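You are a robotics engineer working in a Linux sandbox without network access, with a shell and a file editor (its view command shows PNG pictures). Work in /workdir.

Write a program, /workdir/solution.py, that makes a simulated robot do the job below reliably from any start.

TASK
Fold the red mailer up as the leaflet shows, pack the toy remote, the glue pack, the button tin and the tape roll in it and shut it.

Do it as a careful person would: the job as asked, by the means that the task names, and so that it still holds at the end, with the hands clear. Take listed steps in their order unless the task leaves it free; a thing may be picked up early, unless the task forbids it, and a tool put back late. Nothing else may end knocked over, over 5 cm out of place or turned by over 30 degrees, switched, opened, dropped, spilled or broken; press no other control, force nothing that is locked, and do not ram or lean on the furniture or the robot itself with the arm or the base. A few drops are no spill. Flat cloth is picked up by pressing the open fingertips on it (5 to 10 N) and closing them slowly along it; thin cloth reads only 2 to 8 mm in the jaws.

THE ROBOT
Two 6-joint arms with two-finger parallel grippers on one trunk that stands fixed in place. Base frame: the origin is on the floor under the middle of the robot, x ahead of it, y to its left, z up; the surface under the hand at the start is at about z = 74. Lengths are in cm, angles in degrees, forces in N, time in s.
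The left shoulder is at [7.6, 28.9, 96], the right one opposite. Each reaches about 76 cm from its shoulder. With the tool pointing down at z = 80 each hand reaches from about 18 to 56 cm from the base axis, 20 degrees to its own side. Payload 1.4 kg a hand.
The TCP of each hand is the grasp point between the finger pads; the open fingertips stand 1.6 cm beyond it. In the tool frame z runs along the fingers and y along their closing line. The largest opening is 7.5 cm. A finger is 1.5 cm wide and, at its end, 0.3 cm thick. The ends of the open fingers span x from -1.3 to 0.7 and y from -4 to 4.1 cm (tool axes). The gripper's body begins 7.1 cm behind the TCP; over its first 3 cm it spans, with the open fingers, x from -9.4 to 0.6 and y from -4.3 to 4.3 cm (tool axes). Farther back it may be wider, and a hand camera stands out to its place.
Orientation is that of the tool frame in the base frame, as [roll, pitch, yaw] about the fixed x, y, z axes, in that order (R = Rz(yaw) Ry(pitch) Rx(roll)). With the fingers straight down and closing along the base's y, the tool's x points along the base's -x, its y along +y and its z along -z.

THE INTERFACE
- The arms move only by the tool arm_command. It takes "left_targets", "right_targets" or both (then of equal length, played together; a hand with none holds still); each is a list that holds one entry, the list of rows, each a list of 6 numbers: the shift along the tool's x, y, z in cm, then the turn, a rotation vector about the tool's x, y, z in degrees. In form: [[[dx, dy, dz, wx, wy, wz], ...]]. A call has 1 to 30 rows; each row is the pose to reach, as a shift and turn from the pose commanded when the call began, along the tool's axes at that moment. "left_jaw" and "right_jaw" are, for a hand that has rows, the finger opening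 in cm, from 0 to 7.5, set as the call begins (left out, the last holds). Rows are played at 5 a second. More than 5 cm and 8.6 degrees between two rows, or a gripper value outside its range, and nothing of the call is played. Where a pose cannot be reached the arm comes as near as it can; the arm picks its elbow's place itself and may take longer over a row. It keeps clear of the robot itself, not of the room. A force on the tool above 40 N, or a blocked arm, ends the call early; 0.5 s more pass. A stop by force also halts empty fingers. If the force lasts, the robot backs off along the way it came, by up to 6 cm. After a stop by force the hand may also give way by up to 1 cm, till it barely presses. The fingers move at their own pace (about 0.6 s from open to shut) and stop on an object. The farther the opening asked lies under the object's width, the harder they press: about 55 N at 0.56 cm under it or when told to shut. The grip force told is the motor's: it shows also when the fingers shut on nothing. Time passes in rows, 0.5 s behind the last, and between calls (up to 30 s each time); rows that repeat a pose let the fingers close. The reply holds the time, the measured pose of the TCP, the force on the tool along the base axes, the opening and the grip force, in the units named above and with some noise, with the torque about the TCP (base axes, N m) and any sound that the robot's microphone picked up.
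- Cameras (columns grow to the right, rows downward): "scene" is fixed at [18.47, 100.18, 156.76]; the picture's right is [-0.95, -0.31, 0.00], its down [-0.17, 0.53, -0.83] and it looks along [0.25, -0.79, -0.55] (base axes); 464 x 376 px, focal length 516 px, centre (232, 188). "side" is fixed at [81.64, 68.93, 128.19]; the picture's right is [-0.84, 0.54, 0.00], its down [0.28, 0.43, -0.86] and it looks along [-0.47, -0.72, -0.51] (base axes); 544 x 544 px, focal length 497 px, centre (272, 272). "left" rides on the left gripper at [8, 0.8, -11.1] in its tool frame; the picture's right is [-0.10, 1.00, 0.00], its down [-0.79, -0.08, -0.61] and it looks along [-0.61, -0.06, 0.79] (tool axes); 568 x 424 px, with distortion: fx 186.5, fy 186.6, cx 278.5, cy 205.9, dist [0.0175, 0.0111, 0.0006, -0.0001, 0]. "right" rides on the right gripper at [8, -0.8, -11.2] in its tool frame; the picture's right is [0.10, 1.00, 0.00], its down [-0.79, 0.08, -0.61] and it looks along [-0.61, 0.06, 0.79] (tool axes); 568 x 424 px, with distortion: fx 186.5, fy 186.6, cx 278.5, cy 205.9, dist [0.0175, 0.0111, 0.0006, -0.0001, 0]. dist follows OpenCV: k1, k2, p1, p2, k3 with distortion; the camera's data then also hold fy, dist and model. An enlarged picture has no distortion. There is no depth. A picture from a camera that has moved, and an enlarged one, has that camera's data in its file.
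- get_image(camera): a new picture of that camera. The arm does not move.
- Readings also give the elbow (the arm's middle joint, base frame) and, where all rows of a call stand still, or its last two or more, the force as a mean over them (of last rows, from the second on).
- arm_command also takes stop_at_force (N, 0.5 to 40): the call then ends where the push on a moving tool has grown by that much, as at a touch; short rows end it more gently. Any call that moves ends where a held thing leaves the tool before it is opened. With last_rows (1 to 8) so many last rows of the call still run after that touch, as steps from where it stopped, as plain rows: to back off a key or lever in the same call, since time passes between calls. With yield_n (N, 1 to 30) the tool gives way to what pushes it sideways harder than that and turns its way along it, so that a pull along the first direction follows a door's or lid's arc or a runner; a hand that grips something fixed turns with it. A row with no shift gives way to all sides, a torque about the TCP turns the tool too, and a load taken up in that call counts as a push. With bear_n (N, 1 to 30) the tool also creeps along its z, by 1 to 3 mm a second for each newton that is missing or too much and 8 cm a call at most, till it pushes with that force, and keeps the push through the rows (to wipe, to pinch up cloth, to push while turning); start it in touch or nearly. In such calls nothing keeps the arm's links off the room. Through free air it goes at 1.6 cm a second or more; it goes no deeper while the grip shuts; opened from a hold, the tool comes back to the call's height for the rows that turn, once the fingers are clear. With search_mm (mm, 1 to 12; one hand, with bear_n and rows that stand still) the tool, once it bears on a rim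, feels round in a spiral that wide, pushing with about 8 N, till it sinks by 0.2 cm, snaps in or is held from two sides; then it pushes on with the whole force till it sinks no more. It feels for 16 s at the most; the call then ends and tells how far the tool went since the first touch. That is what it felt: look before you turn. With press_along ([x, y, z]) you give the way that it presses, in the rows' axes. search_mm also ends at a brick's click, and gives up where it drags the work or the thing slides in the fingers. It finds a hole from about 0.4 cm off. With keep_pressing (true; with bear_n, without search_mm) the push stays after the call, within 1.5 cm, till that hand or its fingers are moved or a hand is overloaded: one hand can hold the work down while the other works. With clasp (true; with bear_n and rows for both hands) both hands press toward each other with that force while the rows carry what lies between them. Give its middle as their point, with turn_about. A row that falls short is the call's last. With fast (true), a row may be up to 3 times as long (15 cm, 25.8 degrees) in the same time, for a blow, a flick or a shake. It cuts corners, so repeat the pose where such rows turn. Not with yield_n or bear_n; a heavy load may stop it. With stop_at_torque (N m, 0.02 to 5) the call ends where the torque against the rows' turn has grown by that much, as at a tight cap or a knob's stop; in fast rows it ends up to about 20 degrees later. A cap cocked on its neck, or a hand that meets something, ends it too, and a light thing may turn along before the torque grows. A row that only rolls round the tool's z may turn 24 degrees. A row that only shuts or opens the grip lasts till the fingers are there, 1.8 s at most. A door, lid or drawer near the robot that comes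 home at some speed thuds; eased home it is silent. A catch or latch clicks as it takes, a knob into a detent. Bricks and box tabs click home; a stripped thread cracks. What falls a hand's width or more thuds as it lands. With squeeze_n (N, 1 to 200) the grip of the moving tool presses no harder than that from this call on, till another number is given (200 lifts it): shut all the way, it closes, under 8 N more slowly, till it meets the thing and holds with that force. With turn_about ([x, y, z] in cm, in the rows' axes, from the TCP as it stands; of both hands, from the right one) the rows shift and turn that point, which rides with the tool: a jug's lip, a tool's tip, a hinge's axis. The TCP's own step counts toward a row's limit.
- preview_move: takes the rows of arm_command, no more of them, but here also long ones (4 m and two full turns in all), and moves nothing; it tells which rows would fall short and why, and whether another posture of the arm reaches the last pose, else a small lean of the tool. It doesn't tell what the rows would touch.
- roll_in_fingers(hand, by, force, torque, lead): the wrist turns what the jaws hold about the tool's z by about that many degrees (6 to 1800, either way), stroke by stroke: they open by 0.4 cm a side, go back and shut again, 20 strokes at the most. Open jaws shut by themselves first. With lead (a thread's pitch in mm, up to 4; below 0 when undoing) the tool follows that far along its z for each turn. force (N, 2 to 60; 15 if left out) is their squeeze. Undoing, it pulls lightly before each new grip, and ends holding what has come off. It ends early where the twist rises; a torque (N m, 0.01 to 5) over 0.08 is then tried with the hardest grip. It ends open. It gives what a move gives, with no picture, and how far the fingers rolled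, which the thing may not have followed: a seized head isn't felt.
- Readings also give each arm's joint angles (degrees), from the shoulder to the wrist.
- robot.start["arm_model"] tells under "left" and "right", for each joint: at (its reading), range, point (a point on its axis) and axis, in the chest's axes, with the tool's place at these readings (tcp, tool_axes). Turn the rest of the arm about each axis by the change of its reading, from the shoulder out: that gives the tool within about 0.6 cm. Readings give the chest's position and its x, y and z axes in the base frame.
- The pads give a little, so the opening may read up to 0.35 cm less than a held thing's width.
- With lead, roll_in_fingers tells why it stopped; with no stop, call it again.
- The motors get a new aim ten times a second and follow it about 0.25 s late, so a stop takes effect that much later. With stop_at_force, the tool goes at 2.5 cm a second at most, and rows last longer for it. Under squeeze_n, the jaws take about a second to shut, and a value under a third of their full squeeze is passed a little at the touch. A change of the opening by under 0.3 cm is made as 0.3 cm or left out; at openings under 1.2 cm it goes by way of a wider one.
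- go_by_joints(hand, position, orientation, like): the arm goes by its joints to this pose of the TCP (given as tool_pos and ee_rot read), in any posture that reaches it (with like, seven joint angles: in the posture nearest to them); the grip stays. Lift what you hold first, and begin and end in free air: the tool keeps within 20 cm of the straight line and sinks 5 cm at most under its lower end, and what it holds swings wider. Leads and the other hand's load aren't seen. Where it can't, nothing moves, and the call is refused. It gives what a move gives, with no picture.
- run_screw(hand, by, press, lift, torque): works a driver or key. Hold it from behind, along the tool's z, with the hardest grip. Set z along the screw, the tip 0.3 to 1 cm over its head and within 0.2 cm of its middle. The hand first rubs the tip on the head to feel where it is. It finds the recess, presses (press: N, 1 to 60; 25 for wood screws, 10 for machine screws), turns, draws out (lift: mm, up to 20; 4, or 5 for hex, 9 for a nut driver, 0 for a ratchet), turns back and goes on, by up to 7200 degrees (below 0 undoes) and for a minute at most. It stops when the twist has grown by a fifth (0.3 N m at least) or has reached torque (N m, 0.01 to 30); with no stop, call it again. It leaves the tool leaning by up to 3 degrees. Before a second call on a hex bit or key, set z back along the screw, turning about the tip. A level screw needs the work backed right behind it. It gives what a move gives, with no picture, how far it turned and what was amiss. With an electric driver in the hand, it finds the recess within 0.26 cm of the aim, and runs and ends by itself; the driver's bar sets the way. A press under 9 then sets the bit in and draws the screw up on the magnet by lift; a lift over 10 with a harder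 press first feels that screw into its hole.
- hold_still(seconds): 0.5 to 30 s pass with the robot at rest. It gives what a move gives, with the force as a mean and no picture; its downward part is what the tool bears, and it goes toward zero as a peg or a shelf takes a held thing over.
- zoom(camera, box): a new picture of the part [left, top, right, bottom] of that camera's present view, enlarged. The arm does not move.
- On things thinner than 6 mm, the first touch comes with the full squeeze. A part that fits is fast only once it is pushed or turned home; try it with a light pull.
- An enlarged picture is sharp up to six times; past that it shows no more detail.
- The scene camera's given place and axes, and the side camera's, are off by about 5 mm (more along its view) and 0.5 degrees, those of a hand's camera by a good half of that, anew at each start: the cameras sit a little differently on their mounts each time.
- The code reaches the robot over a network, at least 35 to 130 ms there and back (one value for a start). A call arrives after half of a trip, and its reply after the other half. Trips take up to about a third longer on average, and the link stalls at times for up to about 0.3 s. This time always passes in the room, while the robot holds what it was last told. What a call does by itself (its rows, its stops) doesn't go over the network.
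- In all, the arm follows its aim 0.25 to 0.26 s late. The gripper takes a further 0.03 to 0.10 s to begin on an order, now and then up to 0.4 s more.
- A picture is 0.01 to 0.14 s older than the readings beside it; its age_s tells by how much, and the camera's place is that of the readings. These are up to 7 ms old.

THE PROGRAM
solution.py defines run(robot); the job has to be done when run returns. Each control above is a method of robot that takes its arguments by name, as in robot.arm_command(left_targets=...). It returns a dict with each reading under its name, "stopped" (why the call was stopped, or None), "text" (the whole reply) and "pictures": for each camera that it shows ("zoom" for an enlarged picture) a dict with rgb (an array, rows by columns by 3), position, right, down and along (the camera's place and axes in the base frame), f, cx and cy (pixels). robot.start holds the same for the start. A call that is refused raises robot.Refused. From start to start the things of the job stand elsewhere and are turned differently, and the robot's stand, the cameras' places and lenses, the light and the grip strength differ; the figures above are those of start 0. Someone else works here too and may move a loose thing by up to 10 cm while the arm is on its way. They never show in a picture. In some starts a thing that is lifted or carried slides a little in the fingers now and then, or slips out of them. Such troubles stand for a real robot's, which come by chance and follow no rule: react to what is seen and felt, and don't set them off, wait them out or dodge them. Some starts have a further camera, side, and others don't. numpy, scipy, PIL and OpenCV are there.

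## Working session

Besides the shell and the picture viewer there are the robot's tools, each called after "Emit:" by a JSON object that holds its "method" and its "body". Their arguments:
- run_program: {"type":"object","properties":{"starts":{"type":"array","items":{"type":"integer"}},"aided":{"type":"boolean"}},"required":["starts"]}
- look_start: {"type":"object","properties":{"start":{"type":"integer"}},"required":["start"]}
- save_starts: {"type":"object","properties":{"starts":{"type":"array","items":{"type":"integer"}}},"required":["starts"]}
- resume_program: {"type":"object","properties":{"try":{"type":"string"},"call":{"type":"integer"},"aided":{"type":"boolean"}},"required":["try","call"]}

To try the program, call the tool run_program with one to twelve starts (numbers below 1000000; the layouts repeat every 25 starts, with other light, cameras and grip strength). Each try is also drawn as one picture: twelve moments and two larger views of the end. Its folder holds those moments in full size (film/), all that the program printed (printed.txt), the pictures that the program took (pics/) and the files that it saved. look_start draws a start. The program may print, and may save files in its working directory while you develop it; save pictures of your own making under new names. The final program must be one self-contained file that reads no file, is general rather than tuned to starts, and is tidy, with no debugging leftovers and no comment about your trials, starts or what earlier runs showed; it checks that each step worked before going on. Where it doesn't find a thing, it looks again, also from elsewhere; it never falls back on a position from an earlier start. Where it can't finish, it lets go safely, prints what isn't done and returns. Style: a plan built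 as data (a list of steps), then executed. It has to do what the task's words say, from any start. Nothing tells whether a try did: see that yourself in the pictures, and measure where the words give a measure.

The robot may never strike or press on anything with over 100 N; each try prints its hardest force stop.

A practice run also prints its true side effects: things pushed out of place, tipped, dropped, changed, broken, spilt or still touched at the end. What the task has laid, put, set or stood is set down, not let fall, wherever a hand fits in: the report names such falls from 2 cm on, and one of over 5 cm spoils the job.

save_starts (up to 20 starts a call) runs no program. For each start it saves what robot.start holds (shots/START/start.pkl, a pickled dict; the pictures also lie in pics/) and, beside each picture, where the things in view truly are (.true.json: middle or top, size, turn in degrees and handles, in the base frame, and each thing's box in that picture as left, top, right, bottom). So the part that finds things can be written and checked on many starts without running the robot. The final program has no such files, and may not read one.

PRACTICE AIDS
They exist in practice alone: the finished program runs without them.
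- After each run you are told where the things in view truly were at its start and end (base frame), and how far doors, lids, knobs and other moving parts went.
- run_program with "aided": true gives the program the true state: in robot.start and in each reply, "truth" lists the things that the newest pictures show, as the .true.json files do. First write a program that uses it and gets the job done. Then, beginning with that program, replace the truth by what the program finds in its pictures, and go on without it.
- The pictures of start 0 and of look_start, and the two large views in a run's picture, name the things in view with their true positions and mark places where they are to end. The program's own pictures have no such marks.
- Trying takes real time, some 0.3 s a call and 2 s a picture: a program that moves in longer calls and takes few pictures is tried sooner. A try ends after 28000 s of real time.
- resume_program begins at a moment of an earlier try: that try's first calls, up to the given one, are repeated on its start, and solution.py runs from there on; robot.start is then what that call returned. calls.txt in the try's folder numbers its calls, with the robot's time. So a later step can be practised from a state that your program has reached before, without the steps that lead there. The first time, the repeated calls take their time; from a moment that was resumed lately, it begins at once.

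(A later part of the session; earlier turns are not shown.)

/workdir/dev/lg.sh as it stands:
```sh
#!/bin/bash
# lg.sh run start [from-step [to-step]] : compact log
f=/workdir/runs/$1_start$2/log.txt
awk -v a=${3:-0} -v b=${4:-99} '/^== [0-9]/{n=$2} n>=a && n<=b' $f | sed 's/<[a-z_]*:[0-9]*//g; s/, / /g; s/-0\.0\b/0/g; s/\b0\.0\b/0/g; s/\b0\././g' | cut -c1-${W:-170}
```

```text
truly, parts that move: red mailer left wall top turns from 90 (shut) to 0 (open) degrees: 0 at the start, 0 to 99.4 on the way, 80.8 at the end; red mailer left outer wall turns from 90 (shut) to 0 (open) degrees: -0 at the start, -0 to 90.4 on the way, 89.6 at the end; red mailer left inner wall turns from 90 (shut) to 0 (open) degrees: 0 at the start, 0 to 107.5 on the way, 98.4 at the end; red mailer left back ear turns from 90 (shut) to 0 (open) degrees: 0 at the start, 0 to 160.6 on the way, 89.5 at the end; red mailer left front ear turns from 90 (shut) to 0 (open) degrees: -0 at the start, -17.1 to 151.6 on the way, 89.5 at the end; red mailer right front ear turns from 90 (shut) to 0 (open) degrees: -0 at the start, -19.5 to 151.9 on the way, 89.5 at the end; red mailer right wall top turns from 90 (shut) to 0 (open) degrees: 0 at the start, 0 to 99.2 on the way, 87 at the end; red mailer right inner wall turns from 90 (shut) to 0 (open) degrees: 0 at the start, 0 to 110.9 on the way, 92.3 at the end
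all done t 846

start 10: the program ran to its end; ended at 790 s after 613 calls; force stops 0; side effects: none; picture: runs/101_start10/film.png
truly, at the start (base frame, cm): red mailer middle [49.4, 9.6, 74.1], turned -71.0 degrees; toy remote middle [52.2, 42.5, 75.7], turned -9.0 degrees; red mailer inside top [49.8, 9.7, 74.3], turned -71.0 degrees; glue pack middle [49.0, -28.7, 75.8], turned -14.0 degrees; button tin middle [47.9, -39.7, 75.8], turned -6.0 degrees; tape roll middle [39.4, 44.9, 75.7], turned 79.0 degrees; goods board middle [48.4, -34.7, 74.4], turned -6.0 degrees; red mailer left front ear middle [37.4, 19.0, 74.1], turned to -0.0 degrees (shut 90.0, open 0.0); red mailer front wall middle [41.6, 6.8, 74.1], turned to -0.0 degrees (shut 90.0, open 0.0); red mailer left outer wall middle [44.8, 22.6, 74.1], turned to -0.0 degrees (shut 90.0, open 0.0); red mailer left wall top middle [43.7, 25.6, 74.1], turned to 0.0 degrees (shut 90.0, open 0.0); red mailer left inner wall middle [42.7, 28.6, 74.1], turned to 0.0 degrees (shut 90.0, open 0.0); red mailer left back ear middle [52.8, 24.5, 74.1], turned to 0.0 degrees (shut 90.0, open 0.0); red mailer right front ear middle [46.0, -5.2, 74.1], turned to -0.0 degrees (shut 90.0, open 0.0); red mailer back wall middle [57.2, 12.4, 74.1], turned to -0.0 degrees (shut 90.0, open 0.0); red mailer right outer wall middle [54.0, -3.4, 74.1], turned to -0.0 degrees (shut 90.0, open 0.0)
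truly, at the end (base frame, cm): red mailer middle [41.3, 3.0, 74.1], turned -87.0 degrees; toy remote middle [43.6, 3.6, 75.2], turned -86.0 degrees; red mailer inside top [41.7, 3.0, 74.3], turned -87.0 degrees; glue pack middle [39.4, 2.5, 75.3], turned -87.0 degrees; button tin middle [39.8, -3.2, 75.3], turned 7.0 degrees; tape roll middle [38.9, 8.7, 75.2], turned 61.0 degrees; red mailer right wall top middle [41.8, -7.5, 80.0], turned to 84.9 degrees (shut 90.0, open 0.0); red mailer left wall top middle [40.7, 13.5, 80.0], turned to 81.2 degrees (shut 90.0, open 0.0); red mailer right outer wall middle [41.8, -7.8, 77.1], turned to 89.5 degrees (shut 90.0, open 0.0); red mailer right front ear middle [38.7, -7.7, 76.9], turned to 89.5 degrees (shut 90.0, open 0.0); red mailer right inner wall middle [41.8, -7.1, 77.2], turned to 94.3 degrees (shut 90.0, open 0.0); red mailer left outer wall middle [40.7, 13.8, 77.1], turned to 89.6 degrees (shut 90.0, open 0.0); red mailer left front ear middle [37.7, 13.3, 76.9], turned to 89.5 degrees (shut 90.0, open 0.0); red mailer right lid wing middle [41.8, -6.2, 77.6], turned to 102.2 degrees (shut 90.0, open 0.0); red mailer right back ear middle [44.8, -7.4, 76.9], turned to 89.5 degrees (shut 90.0, open 0.0); red mailer left inner wall middle [40.8, 13.1, 77.2], turned to 98.0 degrees (shut 90.0, open 0.0)
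truly, parts that move: red mailer left front ear turns from 90 (shut) to 0 (open) degrees: -0 at the start, -3.2 to 154.3 on the way, 89.5 at the end; red mailer front wall turns from 90 (shut) to 0 (open) degrees: -0 at the start, -0 to 137 on the way, 89.2 at the end; red mailer left outer wall turns from 90 (shut) to 0 (open) degrees: -0 at the start, -0 to 90.4 on the way, 89.6 at the end; red mailer left wall top turns from 90 (shut) to 0 (open) degrees: 0 at the start, 0 to 99.3 on the way, 81.2 at the end; red mailer left inner wall turns from 90 (shut) to 0 (open) degrees: 0 at the start, 0 to 106.6 on the way, 98 at the end; red mailer left back ear turns from 90 (shut) to 0 (open) degrees: 0 at the start, 0 to 158 on the way, 89.5 at the end; red mailer right front ear turns from 90 (shut) to 0 (open) degrees: -0 at the start, -3.2 to 154.5 on the way, 89.5 at the end; red mailer back wall turns from 90 (shut) to 0 (open) degrees: -0 at the start, -0.2 to 91.3 on the way, 91.2 at the end
all done t 789

start 12: the program ran to its end; ended at 827 s after 647 calls; force stops 0; side effects: none; picture: runs/101_start12/film.png
truly, at the start (base frame, cm): red mailer middle [35.6, -11.4, 74.1], turned -84.0 degrees; toy remote middle [54.2, 32.2, 75.7], turned 80.0 degrees; red mailer inside top [36.0, -11.3, 74.3], turned -84.0 degrees; glue pack middle [50.4, -46.7, 75.8], turned 113.0 degrees; button tin middle [59.9, -41.1, 75.8], turned 121.0 degrees; tape roll middle [51.5, 19.5, 75.7], turned 168.0 degrees; red mailer right front ear middle [28.9, -25.0, 74.1], turned to -0.0 degrees (shut 90.0, open 0.0); red mailer right outer wall middle [37.1, -25.0, 74.1], turned to -0.0 degrees (shut 90.0, open 0.0); red mailer right wall top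 middle [37.4, -28.3, 74.1], turned to 0.0 degrees (shut 90.0, open 0.0); red mailer right inner wall middle [37.8, -31.4, 74.1], turned to 0.0 degrees (shut 90.0, open 0.0); red mailer front wall middle [27.4, -12.3, 74.1], turned to -0.0 degrees (shut 90.0, open 0.0); red mailer right back ear middle [45.1, -23.3, 74.1], turned to 0.0 degrees (shut 90.0, open 0.0); red mailer back wall middle [43.9, -10.5, 74.1], turned to -0.0 degrees (shut 90.0, open 0.0); red mailer right lid wing middle [53.3, -21.4, 74.1], turned to 0.0 degrees (shut 90.0, open 0.0); red mailer lid middle [52.0, -9.6, 74.1], turned to -0.0 degrees (shut 90.0, open 0.0); red mailer left front ear middle [26.1, 0.5, 74.1], turned to -0.0 degrees (shut 90.0, open 0.0)
truly, at the end (base frame, cm): red mailer middle [38.1, -0.8, 74.1], turned -82.0 degrees; toy remote middle [40.7, -0.6, 75.2], turned -82.0 degrees; red mailer inside top [38.5, -0.7, 74.3], turned -82.0 degrees; glue pack middle [36.1, -1.7, 75.3], turned 99.0 degrees; button tin middle [37.2, -6.9, 75.3], turned 139.0 degrees; tape roll middle [35.7, 4.7, 75.2], turned -168.0 degrees; red mailer right wall top middle [39.4, -11.2, 80.0], turned to 80.8 degrees (shut 90.0, open 0.0); red mailer left wall top middle [36.7, 9.6, 80.0], turned to 80.8 degrees (shut 90.0, open 0.0); red mailer right outer wall middle [39.5, -11.5, 77.1], turned to 89.6 degrees (shut 90.0, open 0.0); red mailer right front ear middle [36.4, -11.6, 76.9], turned to 89.5 degrees (shut 90.0, open 0.0); red mailer left outer wall middle [36.6, 10.0, 77.1], turned to 89.6 degrees (shut 90.0, open 0.0); red mailer right inner wall middle [39.4, -10.8, 77.2], turned to 98.4 degrees (shut 90.0, open 0.0); red mailer left front ear middle [33.6, 9.2, 76.9], turned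 to 89.5 degrees (shut 90.0, open 0.0); red mailer left inner wall middle [36.7, 9.3, 77.2], turned to 98.4 degrees (shut 90.0, open 0.0); red mailer right lid wing middle [39.3, -9.9, 77.6], turned to 102.3 degrees (shut 90.0, open 0.0); red mailer right back ear middle [42.4, -10.8, 76.9], turned to 89.5 degrees (shut 90.0, open 0.0)
truly, parts that move: red mailer right front ear turns from 90 (shut) to 0 (open) degrees: -0 at the start, -22.5 to 154.2 on the way, 89.5 at the end; red mailer right outer wall turns from 90 (shut) to 0 (open) degrees: -0 at the start, -0 to 90.4 on the way, 89.6 at the end; red mailer right wall top turns from 90 (shut) to 0 (open) degrees: 0 at the start, 0 to 99.2 on the way, 80.8 at the end; red mailer right inner wall turns from 90 (shut) to 0 (open) degrees: 0 at the start, 0 to 111.8 on the way, 98.4 at the end; red mailer front wall turns from 90 (shut) to 0 (open) degrees: -0 at the start, -0 to 145.3 on the way, 89.2 at the end; red mailer right back ear turns from 90 (shut) to 0 (open) degrees: 0 at the start, -0.2 to 159.5 on the way, 89.5 at the end; red mailer back wall turns from 90 (shut) to 0 (open) degrees: -0 at the start, -0.1 to 91.3 on the way, 91.2 at the end; red mailer right lid wing turns from 90 (shut) to 0 (open) degrees: 0 at the start, 0 to 172 on the way, 102.3 at the end
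all done t 826

start 17: the program ran to its end; ended at 826 s after 658 calls; force stops 0; side effects: none; picture: runs/101_start17/film.png
truly, at the start (base frame, cm): red mailer middle [44.5, -1.0, 74.1], turned -57.0 degrees; toy remote middle [57.8, 38.7, 75.7], turned -108.0 degrees; red mailer inside top [44.8, -0.8, 74.3], turned -57.0 degrees; glue pack middle [46.7, -29.0, 75.8], turned -21.0 degrees; button tin middle [44.3, -39.7, 75.8], turned -13.0 degrees; tape roll middle [62.3, 50.9, 75.7], turned -20.0 degrees; red mailer front wall middle [37.5, -5.5, 74.1], turned to -0.0 degrees (shut 90.0, open 0.0); red mailer left front ear middle [30.6, 5.3, 74.1], turned to -0.0 degrees (shut 90.0, open 0.0); red mailer right front ear middle [44.7, -16.2, 74.1], turned to -0.0 degrees (shut 90.0, open 0.0); red mailer left outer wall middle [36.9, 10.5, 74.1], turned to -0.0 degrees (shut 90.0, open 0.0); red mailer left wall top middle [35.1, 13.2, 74.1], turned to 0.0 degrees (shut 90.0, open 0.0); red mailer right outer wall middle [52.0, -12.5, 74.1], turned to -0.0 degrees (shut 90.0, open 0.0); red mailer left inner wall middle [33.4, 15.9, 74.1], turned to 0.0 degrees (shut 90.0, open 0.0); red mailer right wall top middle [53.8, -15.2, 74.1], turned to 0.0 degrees (shut 90.0, open 0.0); red mailer back wall middle [51.4, 3.6, 74.1], turned to -0.0 degrees (shut 90.0, open 0.0); red mailer left back ear middle [44.2, 14.3, 74.1], turned to 0.0 degrees (shut 90.0, open 0.0)
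truly, at the end (base frame, cm): red mailer middle [40.6, 3.8, 74.1], turned -88.0 degrees; toy remote middle [43.2, 3.6, 75.2], turned -88.0 degrees; red mailer inside top [41.0, 3.8, 74.3], turned -88.0 degrees; glue pack middle [38.9, 3.6, 75.3], turned -87.0 degrees; button tin middle [38.9, -2.3, 75.3], turned 5.0 degrees; tape roll middle [38.4, 9.7, 75.2], turned -34.0 degrees; red mailer right wall top middle [41.0, -6.7, 80.0], turned to 86.8 degrees (shut 90.0, open 0.0); red mailer left wall top middle [40.2, 14.3, 80.0], turned to 84.7 degrees (shut 90.0, open 0.0); red mailer right outer wall middle [41.0, -7.0, 77.1], turned to 89.5 degrees (shut 90.0, open 0.0); red mailer right front ear middle [37.9, -6.8, 76.9], turned to 89.5 degrees (shut 90.0, open 0.0); red mailer right inner wall middle [40.9, -6.3, 77.1], turned to 92.5 degrees (shut 90.0, open 0.0); red mailer left outer wall middle [40.2, 14.7, 77.1], turned to 89.6 degrees (shut 90.0, open 0.0); red mailer right lid wing middle [41.0, -5.4, 77.6], turned to 102.4 degrees (shut 90.0, open 0.0); red mailer right back ear middle [43.9, -6.6, 76.9], turned to 89.5 degrees (shut 90.0, open 0.0); red mailer left front ear middle [37.1, 14.2, 76.9], turned to 89.5 degrees (shut 90.0, open 0.0); red mailer left inner wall middle [40.2, 14.0, 77.2], turned to 94.8 degrees (shut 90.0, open 0.0)
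truly, parts that move: red mailer front wall turns from 90 (shut) to 0 (open) degrees: -0 at the start, -0 to 145.1 on the way, 89.2 at the end; red mailer left front ear turns from 90 (shut) to 0 (open) degrees: -0 at the start, -20 to 154.2 on the way, 89.5 at the end; red mailer right front ear turns from 90 (shut) to 0 (open) degrees: -0 at the start, -22 to 154.7 on the way, 89.5 at the end; red mailer left outer wall turns from 90 (shut) to 0 (open) degrees: -0 at the start, -0 to 90.4 on the way, 89.6 at the end; red mailer left wall top turns from 90 (shut) to 0 (open) degrees: 0 at the start, 0 to 99.3 on the way, 84.7 at the end; red mailer right outer wall turns from 90 (shut) to 0 (open) degrees: -0 at the start, -0 to 90.4 on the way, 89.5 at the end; red mailer left inner wall turns from 90 (shut) to 0 (open) degrees: 0 at the start, 0 to 109.4 on the way, 94.8 at the end; red mailer right wall top turns from 90 (shut) to 0 (open) degrees: 0 at the start, 0 to 99.2 on the way, 86.8 at the end
all done t 825

start 19: the program ran to its end; ended at 641 s after 539 calls; force stops 0; side effects: none; picture: runs/101_start19/film.png
truly, at the start (base frame, cm): red mailer middle [44.5, -3.3, 74.1], turned -87.0 degrees; toy remote middle [58.0, 26.8, 75.7], turned -144.0 degrees; red mailer inside top [44.9, -3.3, 74.3], turned -87.0 degrees; glue pack middle [69.0, -42.4, 75.8], turned -36.0 degrees; button tin middle [63.9, -52.1, 75.8], turned -28.0 degrees; tape roll middle [68.9, 34.0, 75.7], turned -56.0 degrees; red mailer left inner wall middle [43.3, 16.8, 74.1], turned to 0.0 degrees (shut 90.0, open 0.0); red mailer right inner wall middle [45.6, -23.5, 74.1], turned to 0.0 degrees (shut 90.0, open 0.0); red mailer right front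 ear middle [37.1, -16.6, 74.1], turned to -0.0 degrees (shut 90.0, open 0.0); red mailer left wall top middle [43.5, 13.6, 74.1], turned to 0.0 degrees (shut 90.0, open 0.0); red mailer right wall top middle [45.4, -20.3, 74.1], turned to 0.0 degrees (shut 90.0, open 0.0); red mailer left front ear middle [35.6, 9.0, 74.1], turned to -0.0 degrees (shut 90.0, open 0.0); goods board middle [61.4, 29.1, 74.4], turned 124.0 degrees; red mailer right outer wall middle [45.3, -17.1, 74.1], turned to -0.0 degrees (shut 90.0, open 0.0); red mailer left outer wall middle [43.7, 10.4, 74.1], turned to -0.0 degrees (shut 90.0, open 0.0)
truly, at the end (base frame, cm): red mailer middle [30.5, -2.5, 74.1], turned -176.0 degrees; toy remote middle [29.9, -4.1, 75.2], turned 2.0 degrees; red mailer inside top [30.5, -2.9, 74.3], turned -176.0 degrees; glue pack middle [69.0, -42.4, 75.8], turned -36.0 degrees; button tin middle [63.9, -52.1, 75.8], turned -28.0 degrees; tape roll middle [68.9, 34.0, 75.7], turned -56.0 degrees; red mailer left wall top middle [41.0, -1.7, 80.0], turned to 80.9 degrees (shut 90.0, open 0.0); red mailer left front ear middle [40.7, 1.3, 76.9], turned to 89.5 degrees (shut 90.0, open 0.0); red mailer left outer wall middle [41.3, -1.7, 77.1], turned to 89.6 degrees (shut 90.0, open 0.0); red mailer left inner wall middle [40.6, -1.7, 77.2], turned to 98.3 degrees (shut 90.0, open 0.0); red mailer left lid wing middle [42.6, -7.3, 85.3], turned to -18.4 degrees (shut 90.0, open 0.0); red mailer left back ear middle [41.2, -4.7, 76.9], turned to 89.5 degrees (shut 90.0, open 0.0); red mailer right lid wing middle [19.1, -8.4, 85.3], turned to 0.6 degrees (shut 90.0, open 0.0); red mailer front wall middle [30.1, 2.9, 77.0], turned to 89.5 degrees (shut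 90.0, open 0.0); red mailer lid middle [30.9, -7.5, 85.2], turned to 1.5 degrees (shut 90.0, open 0.0); red mailer tuck flap middle [30.8, -7.1, 93.0], turned to 0.7 degrees (shut 90.0, open 0.0)
truly, parts that move: red mailer left inner wall turns from 90 (shut) to 0 (open) degrees: 0 at the start, 0 to 107.7 on the way, 98.3 at the end; red mailer right inner wall turns from 90 (shut) to 0 (open) degrees: 0 at the start, 0 to 111.4 on the way, 93.5 at the end; red mailer right front ear turns from 90 (shut) to 0 (open) degrees: -0 at the start, -20.5 to 152.2 on the way, 89.5 at the end; red mailer left wall top turns from 90 (shut) to 0 (open) degrees: 0 at the start, 0 to 99.4 on the way, 80.9 at the end; red mailer right wall top turns from 90 (shut) to 0 (open) degrees: 0 at the start, 0 to 99.2 on the way, 86.3 at the end; red mailer left front ear turns from 90 (shut) to 0 (open) degrees: -0 at the start, -18.3 to 152.6 on the way, 89.5 at the end; red mailer right outer wall turns from 90 (shut) to 0 (open) degrees: -0 at the start, -0 to 90.4 on the way, 89.6 at the end; red mailer left outer wall turns from 90 (shut) to 0 (open) degrees: -0 at the start, -0 to 90.4 on the way, 89.6 at the end
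Trying to fold the left back ear in: the back ear springs back too far.
Trying to pack the toy remote: the hand missed the toy remote.
Trying to pack the toy remote: an arm was stopped.
Trying to pack the toy remote: the right hand missed the front wall.
Trying to pack the toy remote: an arm was stopped.
not done: pack the toy remote t 641

start 20: the program ran to its end; ended at 826 s after 653 calls; force stops 0; side effects: none; picture: runs/101_start20/film.png
truly, at the start (base frame, cm): red mailer middle [42.7, 1.8, 74.1], turned -72.0 degrees; toy remote middle [55.7, 38.8, 75.7], turned 1.0 degrees; red mailer inside top [43.0, 1.9, 74.3], turned -72.0 degrees; glue pack middle [52.0, -44.9, 75.8], turned -171.0 degrees; button tin middle [48.8, -34.4, 75.8], turned -163.0 degrees; tape roll middle [42.7, 39.0, 75.7], turned 89.0 degrees; red mailer left wall top middle [37.5, 18.0, 74.1], turned to 0.0 degrees (shut 90.0, open 0.0); red mailer left inner wall middle [36.6, 21.0, 74.1], turned to 0.0 degrees (shut 90.0, open 0.0); red mailer left outer wall middle [38.5, 14.9, 74.1], turned to -0.0 degrees (shut 90.0, open 0.0); red mailer left front ear middle [31.0, 11.6, 74.1], turned to -0.0 degrees (shut 90.0, open 0.0); red mailer left back ear middle [46.6, 16.5, 74.1], turned to 0.0 degrees (shut 90.0, open 0.0); red mailer right front ear middle [38.8, -12.9, 74.1], turned to -0.0 degrees (shut 90.0, open 0.0); red mailer front wall middle [34.8, -0.7, 74.1], turned to -0.0 degrees (shut 90.0, open 0.0); red mailer right outer wall middle [46.8, -11.3, 74.1], turned to -0.0 degrees (shut 90.0, open 0.0); red mailer right wall top middle [47.8, -14.4, 74.1], turned to 0.0 degrees (shut 90.0, open 0.0); red mailer left lid wing middle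 [54.8, 18.0, 74.1], turned to 0.0 degrees (shut 90.0, open 0.0)
truly, at the end (base frame, cm): red mailer middle [40.5, 1.4, 74.1], turned -86.0 degrees; toy remote middle [42.7, 1.6, 75.2], turned -87.0 degrees; red mailer inside top [40.9, 1.4, 74.3], turned -86.0 degrees; glue pack middle [37.8, 0.6, 75.3], turned -85.0 degrees; button tin middle [38.7, -4.7, 75.3], turned -156.0 degrees; tape roll middle [38.2, 7.1, 75.2], turned 82.0 degrees; red mailer right wall top middle [41.2, -9.1, 79.9], turned to 90.6 degrees (shut 90.0, open 0.0); red mailer left wall top middle [39.8, 11.9, 80.0], turned to 83.9 degrees (shut 90.0, open 0.0); red mailer right outer wall middle [41.2, -9.4, 77.1], turned to 89.5 degrees (shut 90.0, open 0.0); red mailer left outer wall middle [39.8, 12.2, 77.1], turned to 89.5 degrees (shut 90.0, open 0.0); red mailer right front ear middle [38.1, -9.3, 76.9], turned to 89.5 degrees (shut 90.0, open 0.0); red mailer left front ear middle [36.8, 11.7, 76.9], turned to 89.5 degrees (shut 90.0, open 0.0); red mailer right inner wall middle [41.2, -8.7, 77.1], turned to 88.7 degrees (shut 90.0, open 0.0); red mailer left inner wall middle [39.9, 11.5, 77.2], turned to 95.3 degrees (shut 90.0, open 0.0); red mailer right lid wing middle [41.2, -7.8, 77.6], turned to 102.4 degrees (shut 90.0, open 0.0); red mailer left lid wing middle [40.0, 10.6, 77.6], turned to 102.3 degrees (shut 90.0, open 0.0)
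truly, parts that move: red mailer left wall top turns from 90 (shut) to 0 (open) degrees: 0 at the start, 0 to 99.2 on the way, 83.9 at the end; red mailer left inner wall turns from 90 (shut) to 0 (open) degrees: 0 at the start, 0 to 109.4 on the way, 95.3 at the end; red mailer left outer wall turns from 90 (shut) to 0 (open) degrees: -0 at the start, -0 to 90.4 on the way, 89.5 at the end; red mailer left front ear turns from 90 (shut) to 0 (open) degrees: -0 at the start, -18.4 to 154 on the way, 89.5 at the end; red mailer left back ear turns from 90 (shut) to 0 (open) degrees: 0 at the start, 0 to 158 on the way, 89.5 at the end; red mailer right front ear turns from 90 (shut) to 0 (open) degrees: -0 at the start, -20.6 to 153.1 on the way, 89.5 at the end; red mailer front wall turns from 90 (shut) to 0 (open) degrees: -0 at the start, -0 to 144.5 on the way, 89.1 at the end; red mailer right outer wall turns from 90 (shut) to 0 (open) degrees: -0 at the start, -0 to 90.4 on the way, 89.5 at the end
all done t 824

start 21: the program ran to its end; ended at 924 s after 712 calls; force stops 1, the hardest at 40 N; side effects: none; picture: runs/101_start21/film.png
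truly, at the start (base frame, cm): red mailer middle [38.3, 6.2, 74.1], turned -65.0 degrees; toy remote middle [46.4, 40.1, 75.7], turned -55.0 degrees; red mailer inside top [38.7, 6.3, 74.3], turned -65.0 degrees; glue pack middle [58.7, -29.3, 75.8], turned -50.0 degrees; button tin middle [51.3, -37.4, 75.8], turned -42.0 degrees; tape roll middle [39.3, 50.9, 75.7], turned 33.0 degrees; red mailer left outer wall middle [32.6, 18.7, 74.1], turned to -0.0 degrees (shut 90.0, open 0.0); red mailer left wall top middle [31.2, 21.6, 74.1], turned to 0.0 degrees (shut 90.0, open 0.0); red mailer left front ear middle [25.5, 14.5, 74.1], turned to -0.0 degrees (shut 90.0, open 0.0); red mailer left inner wall middle [29.9, 24.5, 74.1], turned to 0.0 degrees (shut 90.0, open 0.0); red mailer left back ear middle [40.4, 21.3, 74.1], turned to 0.0 degrees (shut 90.0, open 0.0); red mailer front wall middle [30.8, 2.7, 74.1], turned to -0.0 degrees (shut 90.0, open 0.0); red mailer back wall middle [45.9, 9.6, 74.1], turned to -0.0 degrees (shut 90.0, open 0.0); red mailer left lid wing middle [48.4, 23.8, 74.1], turned to 0.0 degrees (shut 90.0, open 0.0); goods board middle [54.7, -33.7, 74.4], turned -42.0 degrees; red mailer lid middle [53.3, 13.0, 74.1], turned to -0.0 degrees (shut 90.0, open 0.0)
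truly, at the end (base frame, cm): red mailer middle [40.2, 0.3, 74.1], turned -86.0 degrees; toy remote middle [42.6, 0.5, 75.2], turned -86.0 degrees; red mailer inside top [40.6, 0.4, 74.3], turned -86.0 degrees; glue pack middle [38.6, -0.3, 75.3], turned -85.0 degrees; button tin middle [38.7, -5.8, 75.3], turned -31.0 degrees; tape roll middle [37.8, 6.0, 75.2], turned 7.0 degrees; red mailer right wall top middle [41.0, -10.2, 80.0], turned to 86.6 degrees (shut 90.0, open 0.0); red mailer left wall top middle [39.5, 10.8, 80.0], turned to 81.9 degrees (shut 90.0, open 0.0); red mailer right outer wall middle [41.1, -10.5, 77.1], turned to 89.5 degrees (shut 90.0, open 0.0); red mailer right front ear middle [38.0, -10.4, 76.9], turned to 89.5 degrees (shut 90.0, open 0.0); red mailer right inner wall middle [41.0, -9.8, 77.1], turned to 92.7 degrees (shut 90.0, open 0.0); red mailer left outer wall middle [39.4, 11.2, 77.1], turned to 89.6 degrees (shut 90.0, open 0.0); red mailer left front ear middle [36.4, 10.6, 76.9], turned to 89.5 degrees (shut 90.0, open 0.0); red mailer right lid wing middle [41.0, -8.9, 77.6], turned to 102.4 degrees (shut 90.0, open 0.0); red mailer right back ear middle [44.0, -9.9, 76.9], turned to 89.5 degrees (shut 90.0, open 0.0); red mailer left inner wall middle [39.5, 10.4, 77.2], turned to 97.3 degrees (shut 90.0, open 0.0)
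truly, parts that move: red mailer left outer wall turns from 90 (shut) to 0 (open) degrees: -0 at the start, -0 to 90.5 on the way, 89.6 at the end; red mailer left wall top turns from 90 (shut) to 0 (open) degrees: 0 at the start, 0 to 99.3 on the way, 81.9 at the end; red mailer left front ear turns from 90 (shut) to 0 (open) degrees: -0 at the start, -20.1 to 152.7 on the way, 89.5 at the end; red mailer left inner wall turns from 90 (shut) to 0 (open) degrees: 0 at the start, 0 to 106.5 on the way, 97.3 at the end; red mailer left back ear turns from 90 (shut) to 0 (open) degrees: 0 at the start, 0 to 164.9 on the way, 89.5 at the end; red mailer front wall turns from 90 (shut) to 0 (open) degrees: -0 at the start, -0 to 145.1 on the way, 89.1 at the end; red mailer back wall turns from 90 (shut) to 0 (open) degrees: -0 at the start, -0.5 to 91.3 on the way, 91.3 at the end; red mailer left lid wing turns from 90 (shut) to 0 (open) degrees: 0 at the start, 0 to 172 on the way, 102.5 at the end
Trying to roll the left side wall in: an arm was stopped.
all done t 922

start 22: the program ran to its end; ended at 860 s after 693 calls; force stops 1, the hardest at 40 N; side effects: none; picture: runs/101_start22/film.png
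truly, at the start (base frame, cm): red mailer middle [46.4, 2.2, 74.1], turned -112.0 degrees; toy remote middle [60.0, 32.8, 75.7], turned -4.0 degrees; red mailer inside top [46.8, 2.0, 74.3], turned -112.0 degrees; glue pack middle [70.6, -33.1, 75.8], turned -111.0 degrees; button tin middle [59.8, -30.7, 75.8], turned -103.0 degrees; tape roll middle [47.1, 34.2, 75.7], turned 84.0 degrees; red mailer front wall middle [38.8, 5.3, 74.1], turned to 0.0 degrees (shut 90.0, open 0.0); red mailer left front ear middle [43.8, 17.2, 74.1], turned to -0.0 degrees (shut 90.0, open 0.0); red mailer right front ear middle [33.9, -6.6, 74.1], turned to -0.0 degrees (shut 90.0, open 0.0); red mailer left outer wall middle [51.7, 14.9, 74.1], turned to -0.0 degrees (shut 90.0, open 0.0); red mailer left wall top middle [52.9, 17.9, 74.1], turned to 0.0 degrees (shut 90.0, open 0.0); red mailer right outer wall middle [41.1, -10.5, 74.1], turned to -0.0 degrees (shut 90.0, open 0.0); red mailer left inner wall middle [54.1, 20.8, 74.1], turned to 0.0 degrees (shut 90.0, open 0.0); red mailer back wall middle [54.1, -1.0, 74.1], turned to -0.0 degrees (shut 90.0, open 0.0); red mailer right wall top middle [39.9, -13.5, 74.1], turned to 0.0 degrees (shut 90.0, open 0.0); red mailer left back ear middle [58.9, 10.9, 74.1], turned to 0.0 degrees (shut 90.0, open 0.0)
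truly, at the end (base frame, cm): red mailer middle [40.1, 0.0, 74.1], turned -88.0 degrees; toy remote middle [42.4, 0.1, 75.2], turned -88.0 degrees; red mailer inside top [40.5, 0.1, 74.3], turned -88.0 degrees; glue pack middle [37.4, -0.6, 75.3], turned -88.0 degrees; button tin middle [38.3, -5.8, 75.3], turned -103.0 degrees; tape roll middle [38.1, 6.0, 75.3], turned 84.0 degrees; red mailer right wall top middle [40.5, -10.5, 80.0], turned to 85.4 degrees (shut 90.0, open 0.0); red mailer left wall top middle [39.7, 10.5, 80.0], turned to 80.4 degrees (shut 90.0, open 0.0); red mailer right outer wall middle [40.5, -10.8, 77.1], turned to 89.5 degrees (shut 90.0, open 0.0); red mailer right front ear middle [37.4, -10.6, 76.9], turned to 89.5 degrees (shut 90.0, open 0.0); red mailer right inner wall middle [40.5, -10.1, 77.2], turned to 93.9 degrees (shut 90.0, open 0.0); red mailer left outer wall middle [39.7, 10.9, 77.1], turned to 89.6 degrees (shut 90.0, open 0.0); red mailer right lid wing middle [40.5, -9.2, 77.6], turned to 102.3 degrees (shut 90.0, open 0.0); red mailer right back ear middle [43.5, -10.4, 76.9], turned to 89.5 degrees (shut 90.0, open 0.0); red mailer left front ear middle [36.6, 10.4, 76.9], turned to 89.5 degrees (shut 90.0, open 0.0); red mailer left inner wall middle [39.7, 10.2, 77.2], turned to 98.8 degrees (shut 90.0, open 0.0)
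truly, parts that move: red mailer front wall turns from 90 (shut) to 0 (open) degrees: 0 at the start, 0 to 145.2 on the way, 89.2 at the end; red mailer left front ear turns from 90 (shut) to 0 (open) degrees: -0 at the start, -20.2 to 152.2 on the way, 89.5 at the end; red mailer right front ear turns from 90 (shut) to 0 (open) degrees: -0 at the start, -22.2 to 154 on the way, 89.5 at the end; red mailer left outer wall turns from 90 (shut) to 0 (open) degrees: -0 at the start, -0 to 90.4 on the way, 89.6 at the end; red mailer left wall top turns from 90 (shut) to 0 (open) degrees: 0 at the start, 0 to 99.4 on the way, 80.4 at the end; red mailer right outer wall turns from 90 (shut) to 0 (open) degrees: -0 at the start, -0 to 90.4 on the way, 89.5 at the end; red mailer left inner wall turns from 90 (shut) to 0 (open) degrees: 0 at the start, 0 to 106 on the way, 98.8 at the end; red mailer back wall turns from 90 (shut) to 0 (open) degrees: -0 at the start, -0.1 to 91.3 on the way, 91.2 at the end
Trying to roll the left side wall in: an arm was stopped.
all done t 859

start 23: the program ran to its end; ended at 807 s after 628 calls; force stops 0; side effects: none; picture: runs/101_start23/film.png
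truly, at the start (base frame, cm): red mailer middle [46.9, -4.5, 74.1], turned -58.0 degrees; toy remote middle [52.5, 34.4, 75.7], turned 168.0 degrees; red mailer inside top [47.2, -4.3, 74.3], turned -58.0 degrees; glue pack middle [56.6, -42.0, 75.8], turned -86.0 degrees; button tin middle [45.8, -44.2, 75.8], turned -78.0 degrees; tape roll middle [65.1, 31.3, 75.7], turned -104.0 degrees; red mailer front wall middle [39.9, -9.0, 74.1], turned to 0.0 degrees (shut 90.0, open 0.0); red mailer right front ear middle [46.8, -19.8, 74.1], turned to -0.0 degrees (shut 90.0, open 0.0); red mailer right outer wall middle [54.2, -16.2, 74.1], turned to -0.0 degrees (shut 90.0, open 0.0); red mailer left front ear middle [33.1, 2.0, 74.1], turned to -0.0 degrees (shut 90.0, open 0.0); red mailer right wall top middle [55.9, -18.9, 74.1], turned to 0.0 degrees (shut 90.0, open 0.0); red mailer right inner wall middle [57.6, -21.6, 74.1], turned to 0.0 degrees (shut 90.0, open 0.0); red mailer left outer wall middle [39.5, 7.1, 74.1], turned to -0.0 degrees (shut 90.0, open 0.0); goods board middle [56.4, 33.4, 74.4], turned 76.0 degrees; red mailer back wall middle [53.9, -0.1, 74.1], turned to -0.0 degrees (shut 90.0, open 0.0); red mailer right back ear middle [60.6, -11.1, 74.1], turned to 0.0 degrees (shut 90.0, open 0.0)
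truly, at the end (base frame, cm): red mailer middle [41.3, 0.1, 74.1], turned -87.0 degrees; toy remote middle [43.9, 0.3, 75.2], turned 93.0 degrees; red mailer inside top [41.7, 0.2, 74.3], turned -87.0 degrees; glue pack middle [38.2, -0.4, 75.3], turned -87.0 degrees; button tin middle [40.0, -5.8, 75.3], turned -59.0 degrees; tape roll middle [39.3, 5.9, 75.2], turned -100.0 degrees; red mailer right wall top middle [41.8, -10.4, 80.0], turned to 86.2 degrees (shut 90.0, open 0.0); red mailer left wall top middle [40.8, 10.6, 80.0], turned to 84.1 degrees (shut 90.0, open 0.0); red mailer right outer wall middle [41.9, -10.7, 77.1], turned to 89.5 degrees (shut 90.0, open 0.0); red mailer right front ear middle [38.8, -10.5, 76.9], turned to 89.5 degrees (shut 90.0, open 0.0); red mailer left outer wall middle [40.8, 11.0, 77.1], turned to 89.5 degrees (shut 90.0, open 0.0); red mailer right inner wall middle [41.8, -10.0, 77.1], turned to 93.1 degrees (shut 90.0, open 0.0); red mailer left front ear middle [37.7, 10.5, 76.9], turned to 89.5 degrees (shut 90.0, open 0.0); red mailer right lid wing middle [41.8, -9.1, 77.6], turned to 102.3 degrees (shut 90.0, open 0.0); red mailer left inner wall middle [40.8, 10.3, 77.2], turned to 95.1 degrees (shut 90.0, open 0.0); red mailer right back ear middle [44.8, -10.2, 76.9], turned to 89.5 degrees (shut 90.0, open 0.0)
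truly, parts that move: red mailer front wall turns from 90 (shut) to 0 (open) degrees: 0 at the start, 0 to 142.3 on the way, 89.1 at the end; red mailer right front ear turns from 90 (shut) to 0 (open) degrees: -0 at the start, -12.6 to 152.4 on the way, 89.5 at the end; red mailer right outer wall turns from 90 (shut) to 0 (open) degrees: -0 at the start, -0 to 90.5 on the way, 89.5 at the end; red mailer left front ear turns from 90 (shut) to 0 (open) degrees: -0 at the start, -12.6 to 154.3 on the way, 89.5 at the end; red mailer right wall top turns from 90 (shut) to 0 (open) degrees: 0 at the start, 0 to 98.9 on the way, 86.2 at the end; red mailer right inner wall turns from 90 (shut) to 0 (open) degrees: 0 at the start, 0 to 110.9 on the way, 93.1 at the end; red mailer left outer wall turns from 90 (shut) to 0 (open) degrees: -0 at the start, -0 to 90.5 on the way, 89.5 at the end; red mailer back wall turns from 90 (shut) to 0 (open) degrees: -0 at the start, -0.2 to 91.3 on the way, 91.3 at the end
all done t 806

start 24: the program ran to its end; ended at 1023 s after 809 calls; force stops 0; side effects: none; picture: runs/101_start24/film.png
truly, at the start (base frame, cm): red mailer middle [46.4, -1.9, 74.1], turned -91.0 degrees; toy remote middle [62.0, 21.5, 75.7], turned -83.0 degrees; red mailer inside top [46.8, -2.0, 74.3], turned -91.0 degrees; glue pack middle [53.7, -42.9, 75.8], turned -84.0 degrees; button tin middle [43.0, -45.5, 75.8], turned -76.0 degrees; tape roll middle [60.8, 34.5, 75.7], turned 5.0 degrees; red mailer right front ear middle [38.0, -14.7, 74.1], turned to -0.0 degrees (shut 90.0, open 0.0); red mailer right outer wall middle [46.2, -15.7, 74.1], turned to -0.0 degrees (shut 90.0, open 0.0); red mailer right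 wall top middle [46.1, -18.9, 74.1], turned to 0.0 degrees (shut 90.0, open 0.0); red mailer right inner wall middle [46.1, -22.1, 74.1], turned to 0.0 degrees (shut 90.0, open 0.0); red mailer front wall middle [38.1, -1.8, 74.1], turned to -0.0 degrees (shut 90.0, open 0.0); red mailer right back ear middle [54.3, -14.9, 74.1], turned to 0.0 degrees (shut 90.0, open 0.0); red mailer back wall middle [54.7, -2.1, 74.1], turned to -0.0 degrees (shut 90.0, open 0.0); red mailer right lid wing middle [62.7, -14.0, 74.1], turned to 0.0 degrees (shut 90.0, open 0.0); red mailer left front ear middle [38.4, 11.0, 74.1], turned to -0.0 degrees (shut 90.0, open 0.0); goods board middle [47.9, -44.3, 74.4], turned -76.0 degrees
truly, at the end (base frame, cm): red mailer middle [40.5, -1.8, 74.1], turned -89.0 degrees; toy remote middle [42.4, -1.0, 75.2], turned -90.0 degrees; red mailer inside top [40.9, -1.8, 74.3], turned -89.0 degrees; glue pack middle [37.2, -2.3, 75.3], turned -82.0 degrees; button tin middle [38.3, -7.4, 75.3], turned -56.0 degrees; tape roll middle [38.1, 4.0, 75.2], turned 2.0 degrees; red mailer right wall top middle [40.6, -12.3, 80.0], turned to 87.5 degrees (shut 90.0, open 0.0); red mailer left wall top middle [40.4, 8.7, 80.0], turned to 80.6 degrees (shut 90.0, open 0.0); red mailer right front ear middle [37.6, -12.3, 76.9], turned to 89.5 degrees (shut 90.0, open 0.0); red mailer right outer wall middle [40.6, -12.6, 77.1], turned to 89.5 degrees (shut 90.0, open 0.0); red mailer left outer wall middle [40.4, 9.1, 77.1], turned to 89.6 degrees (shut 90.0, open 0.0); red mailer left front ear middle [37.4, 8.7, 76.9], turned to 89.5 degrees (shut 90.0, open 0.0); red mailer right inner wall middle [40.6, -11.9, 77.1], turned to 91.8 degrees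 (shut 90.0, open 0.0); red mailer left inner wall middle [40.4, 8.4, 77.2], turned to 98.6 degrees (shut 90.0, open 0.0); red mailer right lid wing middle [40.7, -11.0, 77.6], turned to 102.3 degrees (shut 90.0, open 0.0); red mailer left lid wing middle [40.5, 7.5, 77.6], turned to 102.4 degrees (shut 90.0, open 0.0)
truly, parts that move: red mailer right front ear turns from 90 (shut) to 0 (open) degrees: -0 at the start, -16.8 to 153.8 on the way, 89.5 at the end; red mailer right outer wall turns from 90 (shut) to 0 (open) degrees: -0 at the start, -0 to 90.4 on the way, 89.5 at the end; red mailer right wall top turns from 90 (shut) to 0 (open) degrees: 0 at the start, 0 to 99 on the way, 87.5 at the end; red mailer right inner wall turns from 90 (shut) to 0 (open) degrees: 0 at the start, 0 to 111.9 on the way, 91.8 at the end; red mailer front wall turns from 90 (shut) to 0 (open) degrees: -0 at the start, -0 to 142.8 on the way, 89.3 at the end; red mailer right back ear turns from 90 (shut) to 0 (open) degrees: 0 at the start, 0 to 163.9 on the way, 89.5 at the end; red mailer back wall turns from 90 (shut) to 0 (open) degrees: -0 at the start, -0.1 to 91.3 on the way, 91.1 at the end; red mailer right lid wing turns from 90 (shut) to 0 (open) degrees: 0 at the start, -0.1 to 172 on the way, 102.3 at the end
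Trying to lift the right front ear: the ear stays flat.
all done t 1022
```

```bash
cd /workdir; W=150 dev/lg.sh 101 7 21 21 | grep -v "lookouts\|let_go" | head -24; echo; W=170 dev/lg.sh 101 19 18 18 | grep -v "lookouts" | sed 's/[LR][TI]=[0-9]* //g' | head -75
```

```text
== 21 pack the tape roll call 488 t 605
  <491 locate pack:2 t=605> (40.4 .2 -89) ag .94 RT=88 RI=92 d(-.1 0 0) | err
  spot 494 <genexpr>:0 l q .67 [33.6 41.3 74.0] err [-39.1 11.1 -.8]
  spot 497 <genexpr>:0 r q .31 [70.1 26.7 74.0] err [-2.6 -3.5 -.8]
  spot 500 <genexpr>:0 r q .69 [31.8 -50.2 74.0] err [-40.8 -80.4 -.8]
  [501 pack:5]  |l e[.1 -.2 -.2] w0.00
  [503 pick_up:10] RT=88 RI=92 d(-.1 0 0) |r e[.1 -.1 -.1] w7.48
  spot 504 pick_up:13 r q .62 [29.5 -47.0 74.0] err [-43.1 -77.1 -.8]
  [506 pick_up:10] RT=88 RI=92 d(-.1 0 0) |r e[0 0 -.1] w7.48
  spot 507 pick_up:13 r q .37 [29.4 -45.9 74.0] err [-43.3 -76.1 -.8]
FAILED 507 Failed('the tape roll is not where it was seen') 
== recover call 508
  <520 locate recover:12 t=632> (40.4 .5 -88) ag .92 RT=88 RI=92 d(.1 0 -1) | err lid-2 tuck+3
== recovered call 520
== 21 pack the tape roll call 521 t 634
  <524 locate pack:2 t=634> (40.4 .5 -88) ag .92 RT=88 RI=92 d(.1 0 -1) | err tuck+3
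  spot 527 <genexpr>:0 l q .64 [33.5 41.2 74.0] err [-39.2 11.1 -.8]
  spot 527 <genexpr>:0 r q .27 [50.1 20.1 74.0] err [-22.6 -10.1 -.8]
  spot 530 <genexpr>:0 r q .37 [70.0 27.2 74.0] err [-2.6 -2.9 -.8]
  spot 533 <genexpr>:0 r q .73 [31.7 -50.0 74.0] err [-40.9 -80.2 -.8]
  [534 pack:5]  |l e[.1 -.1 -.1] w0.00
  [536 pick_up:10] RT=88 RI=92 d(.1 0 -1) |r e[.1 0 -.1] w7.51
  spot 537 pick_up:13 r q .61 [29.5 -47.0 74.0] err [-43.2 -77.1 -.8]
  [539 pick_up:10] RT=88 RI=92 d(.1 0 -1) |r e[0 0 -.1] w7.51

== 18 pack the toy remote call 419 t 497
  <422 locate pack:2 t=497> (39.5 .3 -90) ag .94 d(-.1 -.2 0) | err
  spot 428 <genexpr>:0 l q .84 [58.1 26.5 74.8] err [.2 .1 0] 1
  spot 428 <genexpr>:0 r q .36 [88.4 -30.9 74.0] err [30.5 -57.4 -.8] -23
  [429 pack:5]  |r e[0 .1 0] w0.00
  IK pick_up:10 left margin -2 [ 3. 71. 24. 79. 96. 39.]
  [431 pick_up:10] d(-.1 -.2 0) |l e[.3 .3 .7] w7.49
  spot 432 pick_up:13 l q .75 [55.8 26.4 74.8] err [-2.1 0 0] 1
  IK pick_up:10 left margin -4 [ 2. 72. 24. 84. 92. 39.]
  IK pick_up:10 left margin -1 [ 2. 73. 24. 83. 92. 39.]
  IK pick_up:10 left margin -0 [ 2. 73. 24. 82. 92. 39.]
  IK pick_up:10 left margin -0 [ 2. 74. 24. 82. 92. 39.]
  [434 pick_up:10] d(-.1 -.2 0) |l e[-.2 .4 -.5] w7.49
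  spot 435 pick_up:13 l q .79 [57.5 26.6 74.8] err [-.4 .1 0] 1
  [437 pick_up:15] d(-.1 -.2 0) |l e[.2 .9 2.4] w7.00
   moved toy remote [58.0 26.8 75.7] -> [61.3 26.9 75.7] -145.0 0
  [439 pick_up:16] d(-.1 -.2 0) |l e[.1 0 1.2] w7.00
  [441 pick_up:17] d(-.1 -.2 0) |l e[.2 0 1.2] w7.00
  [443 pick_up:18] d(-.1 -.2 0) |l e[-.1 1.0 1.2] w0.00
FAILED 443 Failed('the hand missed the toy remote') 
== recover call 444
  [446 let_go:8] d(-.1 -.2 0) |l e[0 .1 0] w0.00
  [448 let_go:9] d(-.1 -.2 0) |l e[0 .1 0] w2.48
  [450 let_go:14] d(-.1 -.2 0) |l e[.1 .2 .3] w2.48
  [451 let_go:8]  |r e[0 0 0] w0.00
  [452 let_go:9]  |r e[0 -.1 0] w7.46
  [453 let_go:18]  |l e[0 -.2 -.1] w2.48
  [454 let_go:18]  |r e[.1 0 0] w7.46
  <457 locate recover:12 t=534> (39.5 .4 -90) ag .95 d(0 -.2 1) | err
== recovered call 457
== 18 pack the toy remote call 458 t 535
  <461 locate pack:2 t=535> (39.5 .4 -90) ag .94 d(0 -.2 0) | err
  spot 467 <genexpr>:0 l q .80 [62.2 27.2 74.8] err [.2 .1 0] 0
  spot 467 <genexpr>:0 r q .30 [87.0 -31.3 74.0] err [24.9 -58.4 -.8] -26
  [468 pack:5]  |r e[0 -.1 0] w0.00
  [470 pick_up:10] d(0 -.2 0) |l e[.3 .2 1.3] w7.49
  spot 471 pick_up:13 l q .84 [62.5 27.0 74.8] err [.5 -.1 0] 0
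  [473 pick_up:15] d(0 -.2 0) |l e[.1 .3 .5] w7.00
  IK pick_up:16 left margin -0 [  4.  80.  24.  62. 105.  40.]
  IK pick_up:16 left margin -1 [  4.  80.  24.  62. 105.  40.]
  [475 pick_up:16] d(0 -.2 0) |l e[.2 0 -.9] w7.00
  IK pick_up:17 left margin -1 [  4.  80.  24.  62. 105.  40.]
  [477 pick_up:17] d(0 -.2 0) |l e[.1 -.4 -.1] w7.00
  IK pick_up:18 left margin -1 [  4.  80.  24.  62. 105.  40.]
  [479 pick_up:18] d(0 -.2 0) |l e[0 0 -.4] w3.95
  IK carry:1 left margin -2 [  4.  78.  24.  64. 105.  40.]
  IK carry:1 left margin -4 [  4.  76.  24.  66. 105.  40.]
   moved toy remote [61.8 27.8 75.7] -> [32.9 25.7 80.5] 87.0 24
  [481 carry:1] d(0 -.2 0) |l e[0 -.1 0] w3.95
   moved toy remote [32.9 25.7 80.5] -> [38.7 -.2 83.5] 87.0 24
  [482 carry:1]  |l e[0 -.1 -.2] w3.95
   moved toy remote [38.7 -.2 83.5] -> [41.6 -.2 76.9] 87.0 24
  [484 carry:1] d(0 -.2 0) |l e[0 -.2 -.1] w3.95
  [486 carry:1] d(0 -.2 0) |l e[.1 -.1 -.1] w3.95
  [488 carry:1] d(0 -.2 0) |l e[.1 0 .1] w3.99 F[.2 1.0 -3.6]
  [490 put_in:29] d(0 -.2 0) |l e[.2 0 -.2] w4.65
  [491 put_in:30]  |l e[-.2 -.3 -.3] w4.65
  [492 view_of_tray:3]  |l e[.1 -.1 -.1] w5.98
  [494 view_of_tray:5]  |l e[0 0 -.1] w5.98
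  spot 494 pack:8 l q .83 [41.9 -1.0 74.3] err [.2 -.3 0] -0
   moved toy remote [42.0 -.5 75.2] -> [38.3 -13.4 75.3] 58.0 1
  [495 pick_up:10]  |l e[1.6 2.7 4.3] w7.49
  [496 pick_up:15]  |l e[1.7 3.1 4.7] w5.42
  !! call 497 pick_up:16 stopped in row 9 (left hand): the arm was blocked (hand on something outside); the commanded pose is now the measured one
  [497 pick_up:16]  |l e[0 0 0] w5.53
FAILED 497 Failed('an arm was stopped') 
== recover call 498
  [499 let_go:8]  |l e[0 0 0] w5.49
  [500 let_go:9]  |l e[.1 -.2 -.1] w7.49
  [501 let_go:14]  |l e[-.1 -.3 -.3] w7.49
  [502 let_go:8]  |r e[-.2 -.2 -.1] w0.00
   moved toy remote [38.4 -14.0 75.2] -> [38.9 -10.9 75.2] 61.0 0
  [503 let_go:9]  |r e[0 -.3 -.2] w7.49
  [504 let_go:18]  |l e[-.1 -.5 .1] w7.49
  [506 let_go:18]  |r e[-.1 0 0] w7.49
```

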